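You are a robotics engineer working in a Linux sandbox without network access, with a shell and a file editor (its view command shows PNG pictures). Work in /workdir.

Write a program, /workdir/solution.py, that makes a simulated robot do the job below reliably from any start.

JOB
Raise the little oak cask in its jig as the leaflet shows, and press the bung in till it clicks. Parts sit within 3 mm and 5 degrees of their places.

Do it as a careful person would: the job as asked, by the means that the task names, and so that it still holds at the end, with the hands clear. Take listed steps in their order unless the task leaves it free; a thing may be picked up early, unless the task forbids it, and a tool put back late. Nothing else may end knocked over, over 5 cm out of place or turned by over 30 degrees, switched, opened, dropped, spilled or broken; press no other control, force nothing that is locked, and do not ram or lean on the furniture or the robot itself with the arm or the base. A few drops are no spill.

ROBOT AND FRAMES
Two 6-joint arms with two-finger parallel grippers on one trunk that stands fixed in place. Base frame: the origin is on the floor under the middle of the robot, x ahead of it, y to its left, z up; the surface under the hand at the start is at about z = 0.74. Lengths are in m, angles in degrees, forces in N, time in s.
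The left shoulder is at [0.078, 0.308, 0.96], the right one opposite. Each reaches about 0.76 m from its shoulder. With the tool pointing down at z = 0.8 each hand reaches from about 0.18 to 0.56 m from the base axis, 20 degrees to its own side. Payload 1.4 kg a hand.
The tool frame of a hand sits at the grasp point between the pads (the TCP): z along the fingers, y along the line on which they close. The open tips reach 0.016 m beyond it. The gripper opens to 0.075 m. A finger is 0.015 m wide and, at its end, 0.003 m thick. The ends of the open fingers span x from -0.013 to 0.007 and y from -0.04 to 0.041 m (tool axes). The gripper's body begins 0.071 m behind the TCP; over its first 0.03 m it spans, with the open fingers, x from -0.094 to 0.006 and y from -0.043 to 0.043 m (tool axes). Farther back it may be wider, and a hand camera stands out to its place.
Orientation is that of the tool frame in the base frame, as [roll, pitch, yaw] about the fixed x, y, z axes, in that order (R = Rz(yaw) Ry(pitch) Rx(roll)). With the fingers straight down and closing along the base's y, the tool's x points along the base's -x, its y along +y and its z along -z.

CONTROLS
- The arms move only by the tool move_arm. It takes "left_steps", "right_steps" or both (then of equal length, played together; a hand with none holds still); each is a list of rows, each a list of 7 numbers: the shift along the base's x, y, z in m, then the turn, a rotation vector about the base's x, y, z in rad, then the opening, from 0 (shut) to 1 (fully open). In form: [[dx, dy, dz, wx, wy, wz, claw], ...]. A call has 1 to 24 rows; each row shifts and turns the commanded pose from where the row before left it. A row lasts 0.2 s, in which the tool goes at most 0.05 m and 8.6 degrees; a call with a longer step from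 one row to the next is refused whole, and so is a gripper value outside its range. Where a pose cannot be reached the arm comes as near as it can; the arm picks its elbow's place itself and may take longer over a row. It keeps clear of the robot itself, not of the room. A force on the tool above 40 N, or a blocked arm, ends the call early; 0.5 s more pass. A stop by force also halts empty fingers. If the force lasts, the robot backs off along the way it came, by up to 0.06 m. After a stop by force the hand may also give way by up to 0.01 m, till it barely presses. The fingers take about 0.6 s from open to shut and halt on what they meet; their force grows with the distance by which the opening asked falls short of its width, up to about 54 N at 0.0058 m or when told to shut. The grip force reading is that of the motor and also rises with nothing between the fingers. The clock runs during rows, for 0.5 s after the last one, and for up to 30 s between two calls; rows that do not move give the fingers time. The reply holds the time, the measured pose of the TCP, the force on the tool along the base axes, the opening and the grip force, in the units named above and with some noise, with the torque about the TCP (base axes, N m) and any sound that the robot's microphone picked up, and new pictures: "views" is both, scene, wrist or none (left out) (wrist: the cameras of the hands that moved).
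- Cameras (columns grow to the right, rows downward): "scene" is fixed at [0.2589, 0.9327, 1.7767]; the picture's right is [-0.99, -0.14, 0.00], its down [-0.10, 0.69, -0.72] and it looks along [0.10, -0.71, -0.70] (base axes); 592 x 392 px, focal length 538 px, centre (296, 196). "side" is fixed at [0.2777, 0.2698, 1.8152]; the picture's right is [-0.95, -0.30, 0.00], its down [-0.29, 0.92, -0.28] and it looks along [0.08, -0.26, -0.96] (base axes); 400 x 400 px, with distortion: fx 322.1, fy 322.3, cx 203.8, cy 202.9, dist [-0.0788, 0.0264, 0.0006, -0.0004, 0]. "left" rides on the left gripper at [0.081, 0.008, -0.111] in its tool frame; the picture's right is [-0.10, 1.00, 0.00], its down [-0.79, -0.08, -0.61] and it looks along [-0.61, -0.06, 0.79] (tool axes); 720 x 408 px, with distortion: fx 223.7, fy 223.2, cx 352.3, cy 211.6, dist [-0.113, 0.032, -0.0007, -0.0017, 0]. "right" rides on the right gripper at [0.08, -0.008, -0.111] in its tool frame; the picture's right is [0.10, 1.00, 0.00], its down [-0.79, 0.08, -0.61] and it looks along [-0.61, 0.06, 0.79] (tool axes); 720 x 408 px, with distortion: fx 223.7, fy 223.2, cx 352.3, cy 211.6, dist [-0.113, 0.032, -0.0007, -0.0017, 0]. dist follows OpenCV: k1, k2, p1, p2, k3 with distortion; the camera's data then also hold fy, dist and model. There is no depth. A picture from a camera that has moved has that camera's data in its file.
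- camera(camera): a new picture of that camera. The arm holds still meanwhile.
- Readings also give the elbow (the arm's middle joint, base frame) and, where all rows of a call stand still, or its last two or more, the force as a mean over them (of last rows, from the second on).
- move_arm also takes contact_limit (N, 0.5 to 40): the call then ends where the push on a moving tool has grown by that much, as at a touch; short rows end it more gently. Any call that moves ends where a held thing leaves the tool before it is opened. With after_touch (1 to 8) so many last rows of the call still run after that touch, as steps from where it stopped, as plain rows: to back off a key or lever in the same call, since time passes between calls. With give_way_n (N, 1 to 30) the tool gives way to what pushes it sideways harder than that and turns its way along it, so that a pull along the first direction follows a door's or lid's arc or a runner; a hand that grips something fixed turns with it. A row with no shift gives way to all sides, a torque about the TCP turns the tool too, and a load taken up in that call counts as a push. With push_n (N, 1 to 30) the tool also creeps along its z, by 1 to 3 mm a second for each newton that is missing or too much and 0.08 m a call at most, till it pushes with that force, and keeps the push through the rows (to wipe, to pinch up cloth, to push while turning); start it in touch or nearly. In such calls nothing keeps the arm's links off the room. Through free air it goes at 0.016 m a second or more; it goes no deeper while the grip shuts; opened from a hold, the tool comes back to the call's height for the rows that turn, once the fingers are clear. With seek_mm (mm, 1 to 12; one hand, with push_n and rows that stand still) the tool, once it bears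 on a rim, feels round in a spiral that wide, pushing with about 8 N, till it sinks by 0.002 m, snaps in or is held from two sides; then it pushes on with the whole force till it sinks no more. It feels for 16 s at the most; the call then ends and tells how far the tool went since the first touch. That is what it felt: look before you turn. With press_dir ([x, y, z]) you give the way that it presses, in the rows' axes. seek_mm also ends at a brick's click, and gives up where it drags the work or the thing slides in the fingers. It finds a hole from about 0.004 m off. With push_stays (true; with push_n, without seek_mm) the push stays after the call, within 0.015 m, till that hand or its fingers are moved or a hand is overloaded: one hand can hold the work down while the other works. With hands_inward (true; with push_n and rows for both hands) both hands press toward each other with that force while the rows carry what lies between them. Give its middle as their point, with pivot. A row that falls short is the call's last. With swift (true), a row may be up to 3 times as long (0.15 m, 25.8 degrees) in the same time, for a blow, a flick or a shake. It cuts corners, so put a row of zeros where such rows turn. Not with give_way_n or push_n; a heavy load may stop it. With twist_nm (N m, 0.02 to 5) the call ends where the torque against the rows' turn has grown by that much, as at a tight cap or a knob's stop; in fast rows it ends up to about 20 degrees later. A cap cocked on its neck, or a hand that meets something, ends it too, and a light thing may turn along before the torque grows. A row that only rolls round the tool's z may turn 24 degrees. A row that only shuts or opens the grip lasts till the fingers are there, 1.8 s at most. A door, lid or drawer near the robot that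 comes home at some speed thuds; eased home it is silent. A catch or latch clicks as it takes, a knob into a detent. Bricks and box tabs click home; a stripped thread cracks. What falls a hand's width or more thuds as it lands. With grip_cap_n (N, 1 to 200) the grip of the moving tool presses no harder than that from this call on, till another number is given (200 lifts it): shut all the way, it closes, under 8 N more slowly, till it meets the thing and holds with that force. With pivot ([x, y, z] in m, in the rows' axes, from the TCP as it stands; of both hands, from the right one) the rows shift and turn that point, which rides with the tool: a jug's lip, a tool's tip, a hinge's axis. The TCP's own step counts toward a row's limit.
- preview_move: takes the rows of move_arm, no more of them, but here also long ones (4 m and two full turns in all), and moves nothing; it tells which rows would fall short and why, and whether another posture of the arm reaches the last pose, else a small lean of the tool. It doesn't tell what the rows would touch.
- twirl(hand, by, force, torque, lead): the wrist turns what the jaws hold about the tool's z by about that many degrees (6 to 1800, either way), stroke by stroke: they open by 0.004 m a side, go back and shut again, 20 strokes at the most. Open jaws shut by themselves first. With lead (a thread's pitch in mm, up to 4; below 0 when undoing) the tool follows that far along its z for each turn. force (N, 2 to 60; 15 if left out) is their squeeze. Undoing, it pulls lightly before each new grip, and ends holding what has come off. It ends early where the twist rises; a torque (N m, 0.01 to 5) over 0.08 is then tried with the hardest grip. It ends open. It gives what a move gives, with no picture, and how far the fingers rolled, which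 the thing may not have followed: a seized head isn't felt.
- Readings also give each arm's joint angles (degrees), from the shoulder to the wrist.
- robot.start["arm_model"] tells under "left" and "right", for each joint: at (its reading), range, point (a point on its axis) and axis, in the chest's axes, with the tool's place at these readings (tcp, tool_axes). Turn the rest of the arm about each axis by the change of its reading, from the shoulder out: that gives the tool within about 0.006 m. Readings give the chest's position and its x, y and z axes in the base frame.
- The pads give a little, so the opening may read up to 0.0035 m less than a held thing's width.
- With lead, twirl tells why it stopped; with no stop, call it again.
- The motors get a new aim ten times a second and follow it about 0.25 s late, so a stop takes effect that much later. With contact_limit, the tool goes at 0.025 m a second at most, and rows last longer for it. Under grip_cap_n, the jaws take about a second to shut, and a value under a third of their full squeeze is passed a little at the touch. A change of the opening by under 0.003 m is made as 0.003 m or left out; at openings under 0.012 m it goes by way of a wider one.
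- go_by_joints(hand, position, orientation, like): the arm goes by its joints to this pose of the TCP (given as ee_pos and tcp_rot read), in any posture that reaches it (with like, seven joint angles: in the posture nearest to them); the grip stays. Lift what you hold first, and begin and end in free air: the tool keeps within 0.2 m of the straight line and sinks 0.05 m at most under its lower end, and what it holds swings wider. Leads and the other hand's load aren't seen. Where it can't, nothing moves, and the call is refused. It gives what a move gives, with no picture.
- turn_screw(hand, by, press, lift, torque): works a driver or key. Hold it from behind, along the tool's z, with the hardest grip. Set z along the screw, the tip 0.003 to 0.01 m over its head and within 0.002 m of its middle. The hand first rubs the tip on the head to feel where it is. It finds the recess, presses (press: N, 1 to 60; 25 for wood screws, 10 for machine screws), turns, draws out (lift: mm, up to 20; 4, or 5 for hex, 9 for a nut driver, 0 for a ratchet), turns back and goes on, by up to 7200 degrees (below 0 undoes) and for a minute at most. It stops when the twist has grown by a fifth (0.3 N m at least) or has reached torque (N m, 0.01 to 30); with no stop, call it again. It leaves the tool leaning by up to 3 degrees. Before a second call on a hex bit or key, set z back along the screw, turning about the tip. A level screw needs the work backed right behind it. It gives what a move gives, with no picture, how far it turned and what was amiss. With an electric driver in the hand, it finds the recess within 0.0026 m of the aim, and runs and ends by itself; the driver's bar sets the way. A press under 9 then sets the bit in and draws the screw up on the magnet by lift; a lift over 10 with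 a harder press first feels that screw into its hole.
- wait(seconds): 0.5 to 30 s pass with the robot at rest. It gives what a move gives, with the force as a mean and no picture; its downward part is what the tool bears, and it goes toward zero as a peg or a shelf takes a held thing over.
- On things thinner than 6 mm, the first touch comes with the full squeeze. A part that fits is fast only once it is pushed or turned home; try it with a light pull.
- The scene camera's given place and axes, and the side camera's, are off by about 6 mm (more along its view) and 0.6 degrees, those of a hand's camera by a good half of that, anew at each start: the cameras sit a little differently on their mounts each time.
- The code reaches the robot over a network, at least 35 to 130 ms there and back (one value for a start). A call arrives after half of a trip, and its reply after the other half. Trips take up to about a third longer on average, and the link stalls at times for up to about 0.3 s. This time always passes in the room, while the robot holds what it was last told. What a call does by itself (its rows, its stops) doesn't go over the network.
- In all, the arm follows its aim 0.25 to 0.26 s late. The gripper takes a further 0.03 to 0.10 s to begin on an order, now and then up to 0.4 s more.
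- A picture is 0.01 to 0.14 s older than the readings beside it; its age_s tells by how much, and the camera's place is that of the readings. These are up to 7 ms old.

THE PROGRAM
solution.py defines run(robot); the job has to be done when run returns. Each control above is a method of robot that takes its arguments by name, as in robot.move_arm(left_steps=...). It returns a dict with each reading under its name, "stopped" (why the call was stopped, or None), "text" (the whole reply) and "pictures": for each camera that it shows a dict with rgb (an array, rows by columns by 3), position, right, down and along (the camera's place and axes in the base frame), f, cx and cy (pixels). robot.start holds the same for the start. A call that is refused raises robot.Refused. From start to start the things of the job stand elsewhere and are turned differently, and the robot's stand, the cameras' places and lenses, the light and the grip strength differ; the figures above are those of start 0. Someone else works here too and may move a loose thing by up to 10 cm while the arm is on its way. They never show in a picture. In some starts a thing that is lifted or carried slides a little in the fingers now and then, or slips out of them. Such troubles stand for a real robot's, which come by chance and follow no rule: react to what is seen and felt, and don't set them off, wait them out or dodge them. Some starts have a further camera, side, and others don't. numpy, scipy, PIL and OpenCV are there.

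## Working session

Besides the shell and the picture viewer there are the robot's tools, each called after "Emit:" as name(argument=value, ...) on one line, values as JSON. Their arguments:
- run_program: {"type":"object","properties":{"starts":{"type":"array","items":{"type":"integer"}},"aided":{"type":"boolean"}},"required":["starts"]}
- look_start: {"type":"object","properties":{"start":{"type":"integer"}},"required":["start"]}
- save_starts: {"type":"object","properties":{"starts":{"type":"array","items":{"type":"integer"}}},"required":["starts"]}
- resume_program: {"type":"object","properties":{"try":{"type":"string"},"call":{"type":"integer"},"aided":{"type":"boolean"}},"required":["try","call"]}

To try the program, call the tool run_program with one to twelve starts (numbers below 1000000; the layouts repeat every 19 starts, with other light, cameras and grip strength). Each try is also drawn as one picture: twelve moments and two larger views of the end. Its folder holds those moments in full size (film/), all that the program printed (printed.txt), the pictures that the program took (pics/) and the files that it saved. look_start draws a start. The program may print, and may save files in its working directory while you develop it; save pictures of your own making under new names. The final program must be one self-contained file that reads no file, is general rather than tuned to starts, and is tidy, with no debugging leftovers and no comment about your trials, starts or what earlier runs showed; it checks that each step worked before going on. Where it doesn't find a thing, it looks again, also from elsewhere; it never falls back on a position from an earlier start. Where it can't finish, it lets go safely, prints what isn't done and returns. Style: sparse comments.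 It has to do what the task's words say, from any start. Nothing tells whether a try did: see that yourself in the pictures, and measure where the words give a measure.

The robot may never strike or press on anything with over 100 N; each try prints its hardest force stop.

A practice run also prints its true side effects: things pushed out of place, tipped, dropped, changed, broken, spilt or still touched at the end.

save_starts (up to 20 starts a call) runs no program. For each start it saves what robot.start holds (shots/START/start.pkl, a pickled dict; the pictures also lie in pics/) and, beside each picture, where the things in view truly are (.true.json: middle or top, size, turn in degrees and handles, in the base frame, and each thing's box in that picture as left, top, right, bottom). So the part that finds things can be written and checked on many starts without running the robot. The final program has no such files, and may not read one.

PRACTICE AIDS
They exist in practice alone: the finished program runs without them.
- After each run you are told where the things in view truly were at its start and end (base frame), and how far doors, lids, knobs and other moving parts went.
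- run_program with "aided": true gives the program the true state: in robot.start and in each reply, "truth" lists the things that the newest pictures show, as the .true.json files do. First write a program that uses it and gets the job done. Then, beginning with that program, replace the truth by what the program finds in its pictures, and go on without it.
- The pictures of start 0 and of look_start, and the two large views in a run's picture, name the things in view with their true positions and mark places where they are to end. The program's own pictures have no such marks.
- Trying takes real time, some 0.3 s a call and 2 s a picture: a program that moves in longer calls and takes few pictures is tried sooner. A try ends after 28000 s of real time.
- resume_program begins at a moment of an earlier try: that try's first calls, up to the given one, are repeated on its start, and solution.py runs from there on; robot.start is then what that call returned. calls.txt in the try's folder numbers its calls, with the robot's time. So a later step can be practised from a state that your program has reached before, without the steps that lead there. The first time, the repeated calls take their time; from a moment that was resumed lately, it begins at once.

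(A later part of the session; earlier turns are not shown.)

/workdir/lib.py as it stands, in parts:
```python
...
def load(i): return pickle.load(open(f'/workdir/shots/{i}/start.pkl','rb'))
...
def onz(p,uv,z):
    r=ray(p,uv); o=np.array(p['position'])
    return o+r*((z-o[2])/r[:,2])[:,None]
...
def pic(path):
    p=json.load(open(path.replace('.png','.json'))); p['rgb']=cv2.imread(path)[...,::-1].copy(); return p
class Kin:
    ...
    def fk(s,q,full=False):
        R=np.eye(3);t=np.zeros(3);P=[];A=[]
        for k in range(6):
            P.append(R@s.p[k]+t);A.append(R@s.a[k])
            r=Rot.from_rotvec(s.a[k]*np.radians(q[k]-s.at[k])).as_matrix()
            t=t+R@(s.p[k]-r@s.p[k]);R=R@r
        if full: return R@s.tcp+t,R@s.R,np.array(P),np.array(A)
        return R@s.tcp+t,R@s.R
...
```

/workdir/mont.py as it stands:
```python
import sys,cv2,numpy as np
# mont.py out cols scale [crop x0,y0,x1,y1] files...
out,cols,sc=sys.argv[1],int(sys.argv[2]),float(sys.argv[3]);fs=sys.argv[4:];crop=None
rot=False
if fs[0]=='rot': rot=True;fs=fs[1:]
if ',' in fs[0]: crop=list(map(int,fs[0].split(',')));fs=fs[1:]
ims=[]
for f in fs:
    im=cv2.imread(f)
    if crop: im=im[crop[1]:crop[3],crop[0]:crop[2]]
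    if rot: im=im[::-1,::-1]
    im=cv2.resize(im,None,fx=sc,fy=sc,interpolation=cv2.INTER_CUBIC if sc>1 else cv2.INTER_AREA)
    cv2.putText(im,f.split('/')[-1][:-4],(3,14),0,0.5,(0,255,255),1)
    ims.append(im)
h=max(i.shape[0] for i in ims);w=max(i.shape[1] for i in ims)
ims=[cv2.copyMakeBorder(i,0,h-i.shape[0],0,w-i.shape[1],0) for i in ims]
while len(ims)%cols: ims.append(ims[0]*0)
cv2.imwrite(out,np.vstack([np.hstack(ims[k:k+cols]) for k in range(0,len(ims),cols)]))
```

View /workdir/v/a.png

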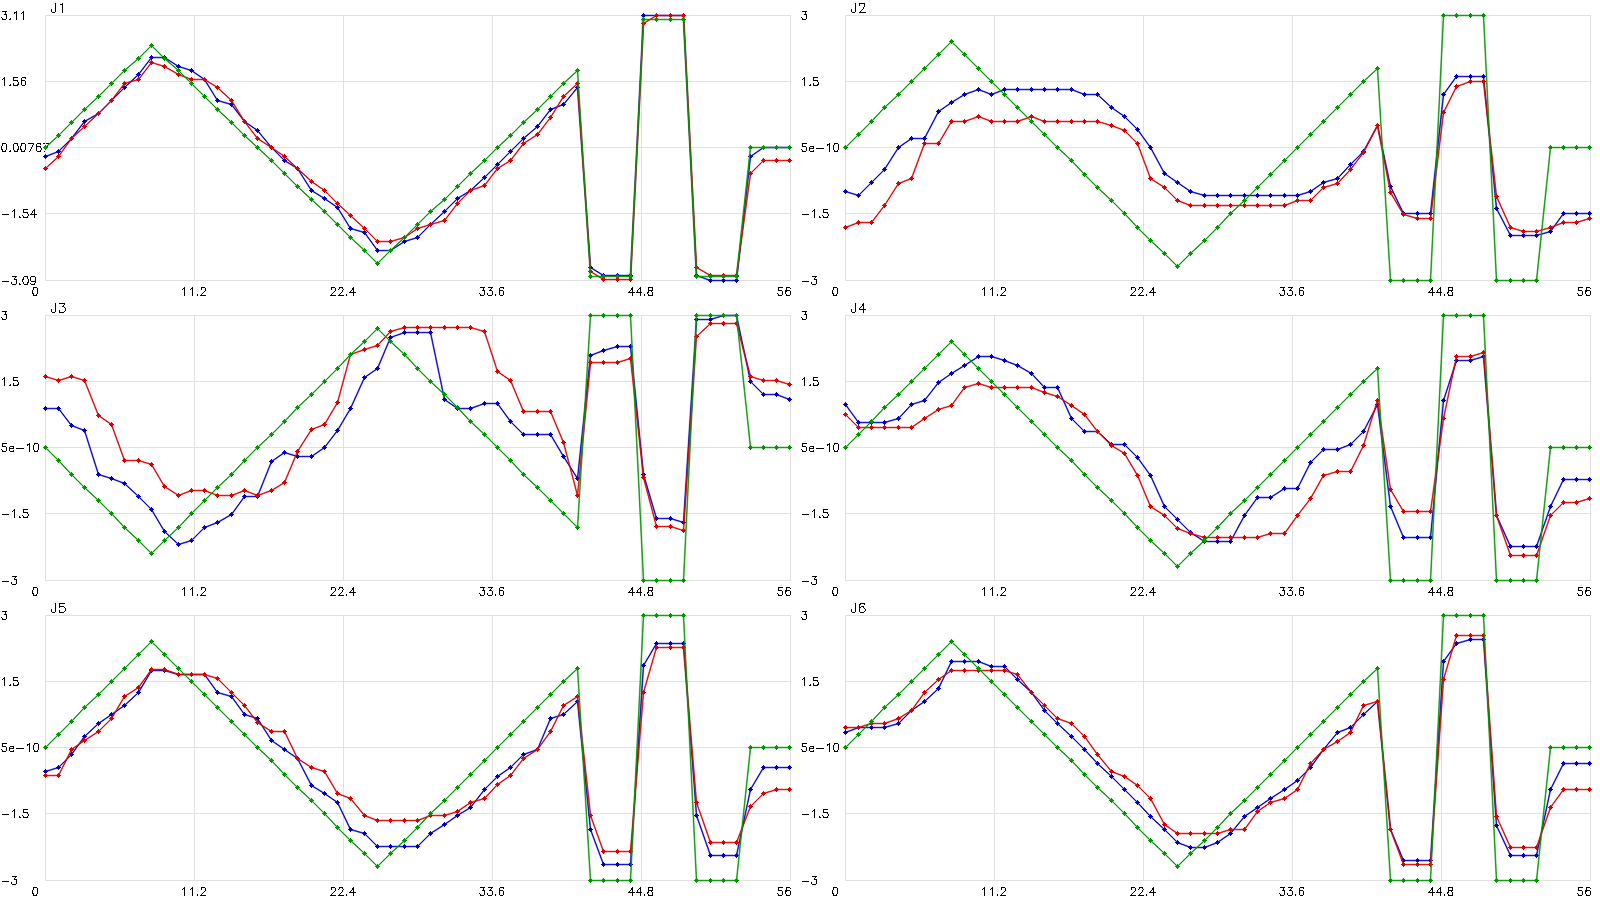

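```bash
cd /workdir; cat > t1.py <<'E'
from lib import *
np.set_printoptions(precision=2,suppress=True,linewidth=200,sign=' ',floatmode='fixed')
st,L,T=pickle.load(open(f'runs/005_start5/log.pkl','rb'))
h='right';k=Kin(st['arm_model'][h]);t=[x for x in T if x[0]==h]
for i,x in enumerate(t):
    if i<22: continue
    q=np.array(x[2][h+'_joint angles'])[k.i]
    p,R,P,A=k.fk(q,True);J=np.vstack([np.cross(A,p-P).T,A.T]);W=np.r_[x[2][h+'_ft_force'],x[2][h+'_wrist_torque']]
    print(i,q-x[1],'W',W,'tau',J.T@W)
print(t[44][2]['text'])
E
python3 t1.py
```

```text
22 [ 0.41  2.21 -1.41  1.56  0.55  0.55] W [ 6.70  3.90  1.10 -0.04  0.08 -0.03] tau [ 0.21 -0.52 -1.79 -1.79 -0.06  0.06]
23 [ 0.21  2.11 -1.21  1.46  0.25  0.55] W [ 6.30  3.50  2.60 -0.03  0.07 -0.06] tau [ 0.11 -1.29 -2.20 -1.79 -0.03  0.08]
24 [ 0.41  1.81 -0.81  1.06  0.45  0.55] W [ 5.90  3.40  1.50 -0.01  0.02 -0.02] tau [ 0.20 -0.76 -1.81 -1.66 -0.06  0.04]
25 [ 0.31  1.91 -0.91  1.06  0.45  0.55] W [ 5.90  4.10  2.10 -0.03  0.03 -0.05] tau [ 0.53 -1.04 -2.05 -1.76 -0.14  0.09]
26 [ 0.01  1.41  0.09  0.46  0.15  0.15] W [ 7.60  3.80  1.80 -0.06  0.01  0.00] tau [ 0.03 -0.91 -2.25 -2.07  0.03 -0.02]
27 [-0.09  1.01  0.49 -0.04 -0.15 -0.15] W [ 1.40  0.10 -1.70  0.03 -0.01 -0.03] tau [-0.31  0.85  0.29 -0.18  0.09  0.01]
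28 [-0.29  0.71  0.79 -0.34 -0.45 -0.35] W [ 2.70  1.10 -0.40  0.02  0.01  0.03] tau [-0.09  0.20 -0.44 -0.63  0.00 -0.02]
29 [-0.29  0.41  1.09 -0.64 -0.45 -0.45] W [-1.40 -1.00 -1.60  0.01 -0.03  0.06] tau [-0.08  0.79  0.84  0.49  0.02 -0.07]
30 [-0.29  0.11 -0.11 -0.34 -0.55 -0.35] W [-4.50 -2.60 -1.70  0.03  0.00  0.02] tau [-0.13  0.83  1.55  1.32  0.01 -0.02]
31 [-0.29 -0.19 -0.01 -0.24 -0.65 -0.45] W [-0.30 -1.30 -0.10  0.00 -0.02  0.05] tau [-0.49  0.03  0.18  0.19  0.15 -0.09]
32 [-0.39 -0.49  0.29 -0.54 -0.75 -0.55] W [ 0.60  0.40  1.90 -0.01  0.00  0.05] tau [ 0.09 -0.97 -0.77 -0.32 -0.03 -0.04]
33 [-0.39 -0.79  0.69 -0.64 -0.65 -0.65] W [-4.70 -2.80 -3.00  0.01 -0.01  0.04] tau [-0.13  1.50  2.03  1.49  0.03 -0.05]
34 [-0.39 -1.09  0.99 -0.94 -0.65 -0.75] W [-4.90 -2.60 -2.30  0.04 -0.03  0.04] tau [ 0.03  1.10  1.78  1.42 -0.04 -0.03]
35 [-0.39 -1.29  0.89 -0.64 -0.75 -0.75] W [-6.80 -3.70 -2.50  0.00 -0.06  0.06] tau [ 0.02  1.18  2.25  1.93  0.00 -0.08]
36 [-0.39 -1.39  0.89 -0.64 -0.75 -0.65] W [-4.40 -2.40 -0.90  0.01 -0.02  0.07] tau [ 0.05  0.41  1.23  1.20 -0.03 -0.07]
37 [-0.39 -1.59  1.19 -0.94 -0.95 -0.55] W [-6.40 -3.30 -2.30  0.03 -0.04  0.04] tau [ 0.13  1.09  2.08  1.79 -0.05 -0.04]
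38 [-0.29 -1.59  1.49 -1.14 -0.55 -0.75] W [-5.90 -3.20 -2.60  0.03 -0.06  0.03] tau [ 0.05  1.25  2.08  1.69 -0.02 -0.04]
39 [-0.49 -1.59  1.29 -1.14 -0.75 -0.75] W [-4.20 -1.90 -1.40  0.01 -0.04  0.06] tau [ 0.25  0.67  1.30  1.13 -0.08 -0.05]
40 [-0.39 -1.29  1.09 -0.84 -0.75 -0.75] W [-6.10 -4.20 -2.40  0.01 -0.05  0.02] tau [-0.35  1.19  2.16  1.85  0.12 -0.08]
41 [ 0.21  2.11 -0.91  1.66  1.15  1.15] W [ 6.50  2.60  1.30  0.06  0.10 -0.02] tau [-0.27 -0.62 -1.75 -1.65  0.00  0.05]
42 [ 0.01  1.51 -0.81  0.96  0.35  0.45] W [ 6.40  2.20  2.00  0.00  0.03 -0.04] tau [-0.46 -0.97 -1.95 -1.68  0.14  0.01]
43 [ 0.01  1.51 -0.71  0.96  0.35  0.45] W [ 5.10  2.80  1.50 -0.05  0.06 -0.03] tau [ 0.14 -0.68 -1.56 -1.38 -0.02  0.03]
44 [ 0.01  1.51 -0.71  0.96  0.35  0.45] W [ 4.80  3.60  2.10 -0.02  0.06 -0.04] tau [ 0.58 -1.00 -1.78 -1.46 -0.18  0.09]
45 [ 0.11 -1.79  2.39 -1.94 -1.15 -1.05] W [-6.20 -4.70 -3.50  0.05 -0.04  0.02] tau [-0.44  1.79  2.60  2.00  0.11 -0.07]
46 [ 0.11 -1.39  1.39 -1.04 -0.65 -0.65] W [-5.90 -3.70 -2.50  0.04 -0.02  0.04] tau [-0.06  1.29  2.13  1.77 -0.02 -0.06]
47 [ 0.11 -1.39  1.39 -1.04 -0.65 -0.55] W [-4.90 -3.70 -1.10  0.03 -0.03  0.04] tau [-0.33  0.57  1.50  1.46  0.09 -0.08]
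48 [ 0.11 -1.39  1.29 -0.94 -0.65 -0.55] W [-5.80 -4.10 -2.00  0.04 -0.04  0.03] tau [-0.28  1.02  1.97  1.74  0.07 -0.07]
49 [ 0.01  1.61 -0.11  1.46  1.45  1.25] W [ 5.40  2.10  1.30  0.03  0.04 -0.01] tau [-0.23 -0.65 -1.56 -1.41  0.04  0.02]
50 [-0.09  1.01 -0.11  0.76  0.55  0.55] W [ 4.90  2.10  0.80 -0.01  0.05 -0.06] tau [-0.17 -0.34 -1.25 -1.24  0.06  0.05]
51 [-0.09  1.01 -0.01  0.76  0.55  0.55] W [ 4.80  1.70  1.80 -0.07  0.06 -0.02] tau [-0.30 -0.82 -1.51 -1.23  0.13 -0.02]
52 [-0.09  1.01 -0.01  0.76  0.55  0.55] W [ 4.90  1.90  1.30 -0.06  0.07 -0.05] tau [-0.26 -0.56 -1.37 -1.22  0.11  0.02]
53 [-0.19 -1.89  1.49 -1.34 -0.95 -0.95] W [-6.10 -2.00 -2.00 -0.03 -0.10  0.01] tau [ 0.60  0.89  1.79  1.54 -0.13 -0.01]
54 [ 0.01 -1.49  1.19 -0.74 -0.45 -0.35] W [-4.80 -3.60 -2.80  0.07 -0.04  0.04] tau [-0.44  1.32  1.99  1.53  0.09 -0.06]
55 [ 0.01 -1.49  1.19 -0.74 -0.45 -0.35] W [-6.80 -2.90 -2.40  0.04 -0.02  0.05] tau [ 0.39  1.14  2.16  1.85 -0.16 -0.02]
56 [ 0.01 -1.49  1.09 -0.74 -0.45 -0.35] W [-5.80 -3.00 -2.40  0.03 -0.01  0.04] tau [ 0.09  1.15  2.01  1.68 -0.06 -0.03]
time_s: 46.4
left_ee_pos: [0.2837, 0.4261, 1.0]
left_tcp_rot: [179.7, -1.0, -179.5]
left_ft_force: [-0.1, -0.5, -0.1]
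left_mean force: [0.09, -0.12, -0.1]
left_wrist_torque: [0.0, -0.02, -0.01]
left_width: 0.075
left_grip_force: 0.1
left_joint angles: [-24.9, 6.0, 0.0, 93.9, 80.9, 90.7, -24.4]
left_elbow: [0.1031, 0.32, 1.223]
right_ee_pos: [0.5406, -0.0697, 0.9632]
right_tcp_rot: [178.9, 31.2, -155.0]
right_ft_force: [4.8, 3.6, 2.1]
right_mean force: [5.81, 2.59, 1.87]
right_wrist_torque: [-0.02, 0.06, -0.04]
right_width: 0.075
right_grip_force: 0.1
right_joint angles: [25.3, 41.8, 0.0, 54.1, 52.9, 89.0, 0.3]
right_elbow: [0.2371, -0.216, 1.157]
chest position: [-0.0, -0.0001, 0.96]
chest axes: [[1.0, 0.0, 0.0], [0.0, 1.0, 0.0], [0.0, 0.0, 1.0]]
```

```bash
cd /workdir; P=runs/005_start5/pics; ls $P | grep png | tr '\n' ' '; python3 mont.py v/b.png 2 1.3 rot $(ls $P/*right.png | sed -n '2,3p;5p') $(ls $P/*left.png | sed -n '2,4p')
```

```text
000_left.png 000_right.png 000_scene.png 000_side.png 071_right.png 073_right.png 074_right.png 075_right.png 077_right.png 147_left.png 148_left.png 150_left.png 151_left.png 152_left.png 
```

View /workdir/v/b.png

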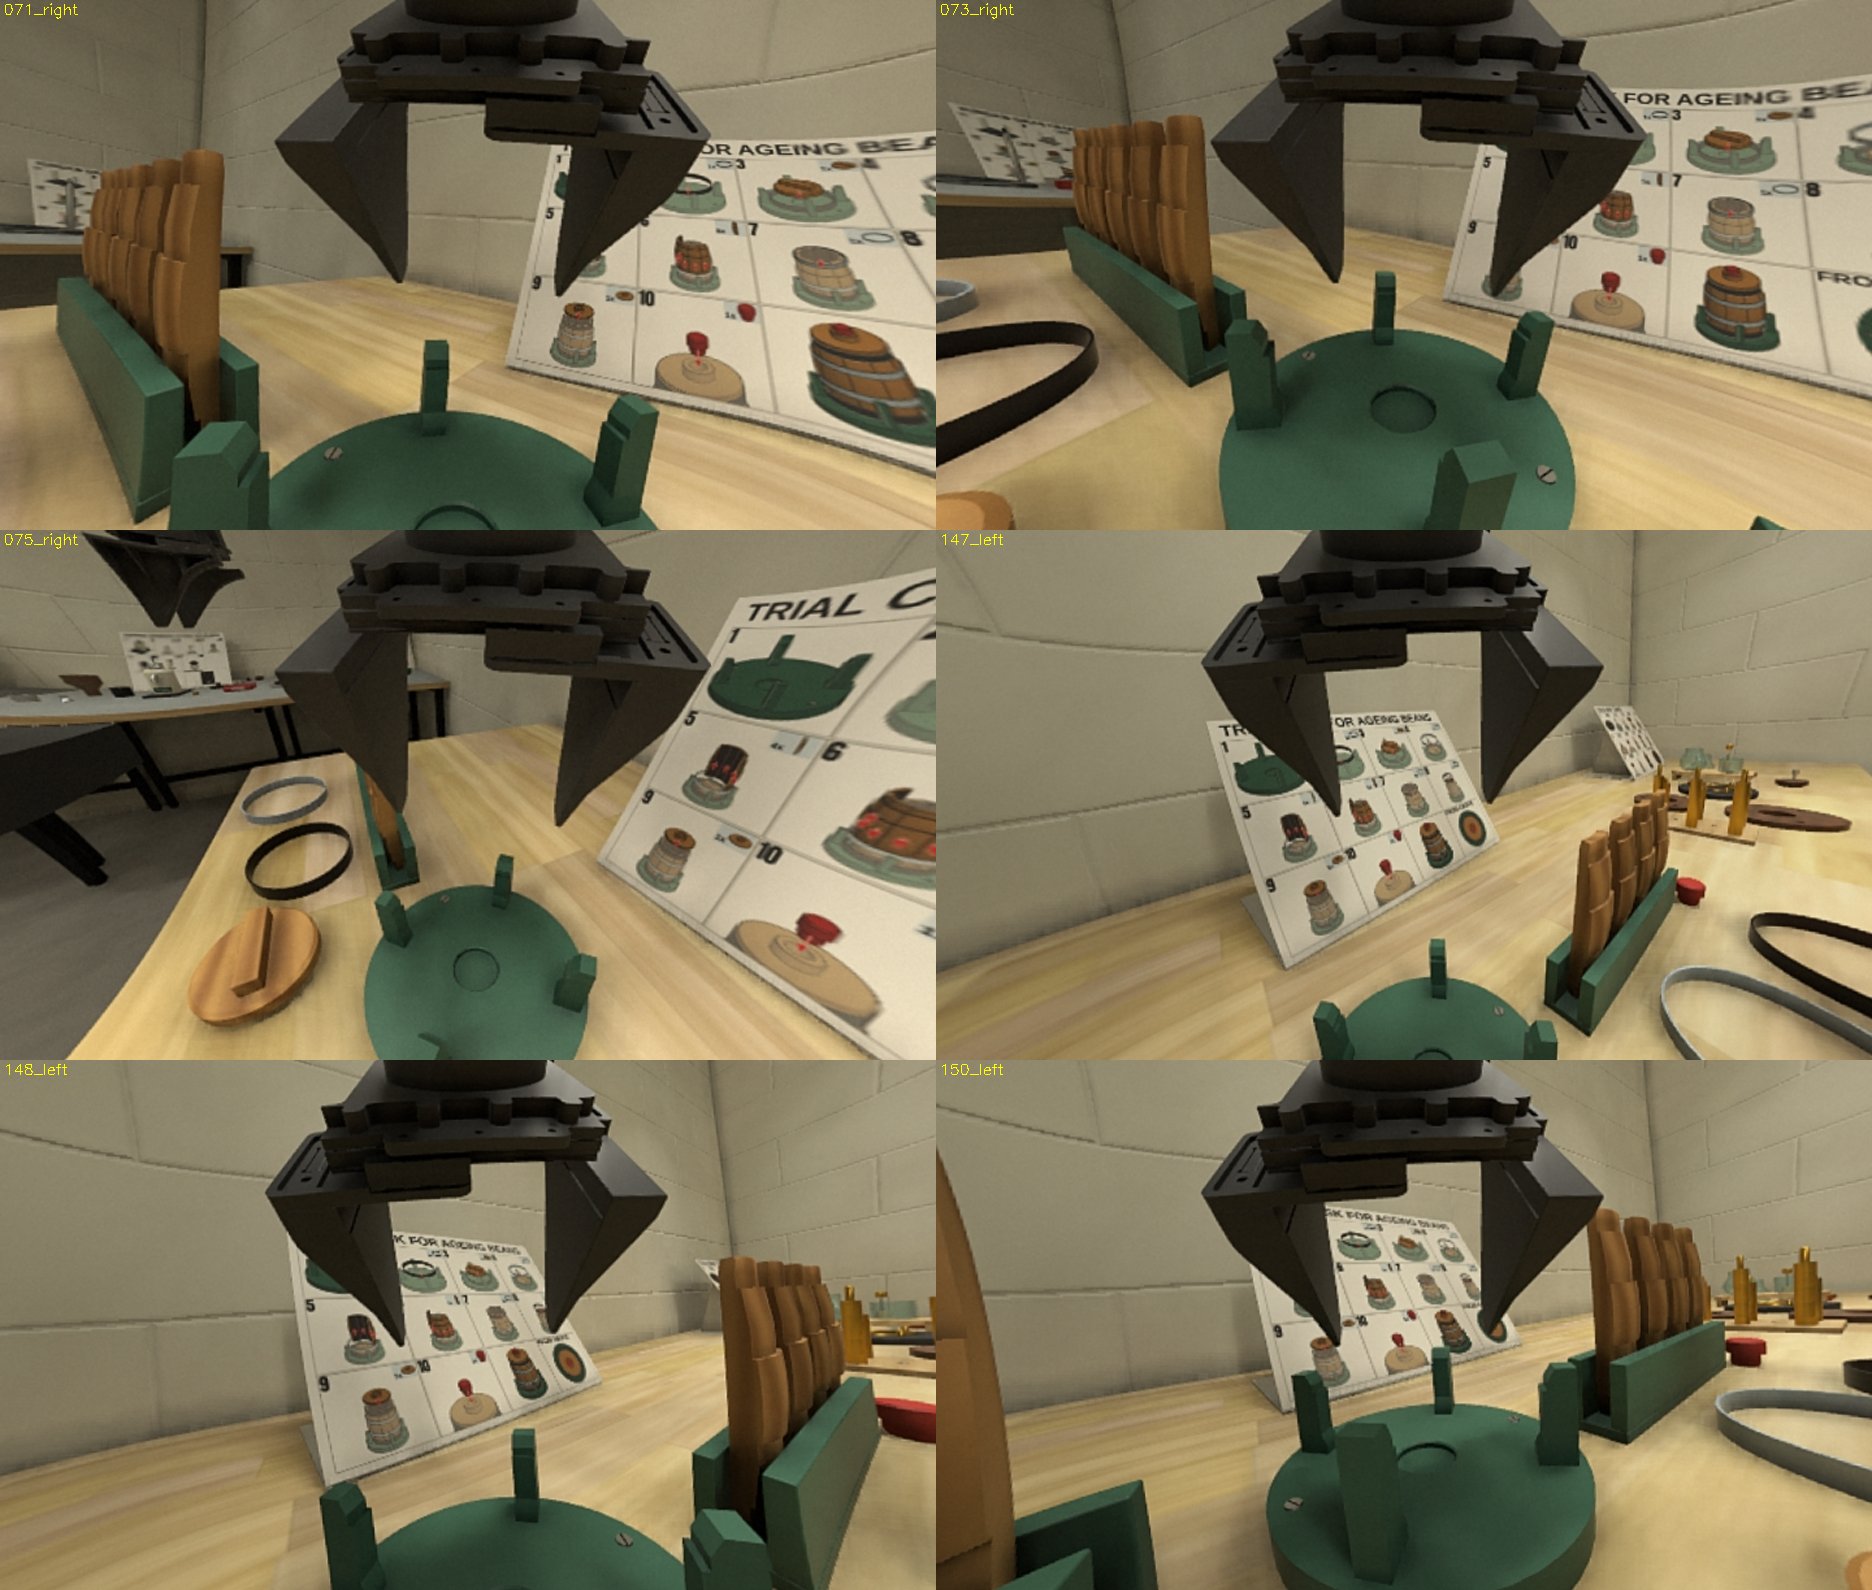

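```bash
cd /workdir; cat > zoom.py <<'E'
import sys,cv2,numpy as np
# zoom.py out cols scale  file:x0,y0,x1,y1 ...   (coordinates in the 180-degree rotated picture; ticks give those coords)
out,cols,sc=sys.argv[1],int(sys.argv[2]),float(sys.argv[3]);ims=[]
for a in sys.argv[4:]:
    f,c=a.split(':');x0,y0,x1,y1=map(int,c.split(','))
    im=cv2.imread(f)
    if 'left' in f.split('/')[-1] or 'right' in f.split('/')[-1]: im=im[::-1,::-1]
    im=im[y0:y1,x0:x1].astype('f4');im=(255*(im/np.percentile(im,99.5)).clip(0,1)**0.7).astype('u1')
    im=cv2.resize(im,None,fx=sc,fy=sc,interpolation=cv2.INTER_CUBIC)
    for x in range((x0+19)//20*20,x1,20): X=int((x-x0+.5)*sc);cv2.line(im,(X,0),(X,6),(255,255,0));cv2.putText(im,str(x),(X-12,18),0,.4,(255,255,0))
    for y in range((y0+19)//20*20,y1,20): Y=int((y-y0+.5)*sc);cv2.line(im,(0,Y),(6,Y),(255,255,0));cv2.putText(im,str(y),(8,Y+4),0,.4,(255,255,0))
    ims.append(im)
h=max(i.shape[0] for i in ims);w=max(i.shape[1] for i in ims)
ims=[cv2.copyMakeBorder(i,0,h-i.shape[0],0,w-i.shape[1],0) for i in ims]
while len(ims)%cols: ims.append(ims[0]*0)
cv2.imwrite(out,np.vstack([np.hstack(ims[k:k+cols]) for k in range(0,len(ims),cols)]))
E
P=runs/005_start5/pics; python3 zoom.py v/a.png 3 5 $P/071_right.png:420,290,540,408 $P/071_right.png:100,250,220,408 $P/150_left.png:430,200,550,330 
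python3 -c "
from lib import *
np.set_printoptions(precision=4,suppress=True)
def f(x,y,ox,oy,s): return (719-(x-ox)/s,407-(y-oy)/s)
p=pic('runs/005_start5/pics/075_right.png')
print(onz(p,[f(476,969,0,530,1.3),f(445,899,0,530,1.3),f(365,1000,0,530,1.3),f(590,1000,0,530,1.3),f(475,885,0,530,1.3)],0.755))
print(onz(p,[f(388,890,0,530,1.3),f(420,880,0,530,1.3)],0.74))
p=pic('runs/005_start5/pics/073_right.png')
g=lambda x,y:f(x,y,936,0,1.3)
print(onz(p,[g(1403,409),g(1308,355),g(1546,474),g(1219,470),g(1575,480),g(1400,329),g(1385,344),g(1237,430),g(1280,426),g(1499,391),g(1534,398)],0.755))
print(onz(p,[g(1190,385)],0.74))
p=pic('runs/005_start5/pics/150_left.png')
g=lambda x,y:f(x,y,936,1060,1.3)
print(onz(p,[g(1425,1455),g(1293,1504),g(1514,1418),g(1443,1413)],0.755))
print(onz(p,[g(1627,1442),g(1724,1372)],0.74))
"
```

```text
[[ 0.5864 -0.0072  0.755 ]
 [ 0.5909  0.082   0.755 ]
 [ 0.4953  0.0007  0.755 ]
 [ 0.6585 -0.0697  0.755 ]
 [ 0.6318  0.0908  0.755 ]]
[[0.5371 0.1348 0.74  ]
 [0.5783 0.1394 0.74  ]]
[[ 0.5455 -0.0409  0.755 ]
 [ 0.5519  0.0395  0.755 ]
 [ 0.5442 -0.1125  0.755 ]
 [ 0.4717  0.0008  0.755 ]
 [ 0.5475 -0.1237  0.755 ]
 [ 0.6246  0.0107  0.755 ]
 [ 0.5966  0.0064  0.755 ]
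 [ 0.4871  0.0147  0.755 ]
 [ 0.5007  0.001   0.755 ]
 [ 0.5896 -0.081   0.755 ]
 [ 0.5942 -0.1006  0.755 ]]
[[0.4961 0.0896 0.74  ]]
[[ 0.546  -0.0517  0.755 ]
 [ 0.545   0.0158  0.755 ]
 [ 0.5472 -0.1213  0.755 ]
 [ 0.5846 -0.0906  0.755 ]]
[[ 0.4991 -0.1698  0.74  ]
 [ 0.4979 -0.379   0.74  ]]
```

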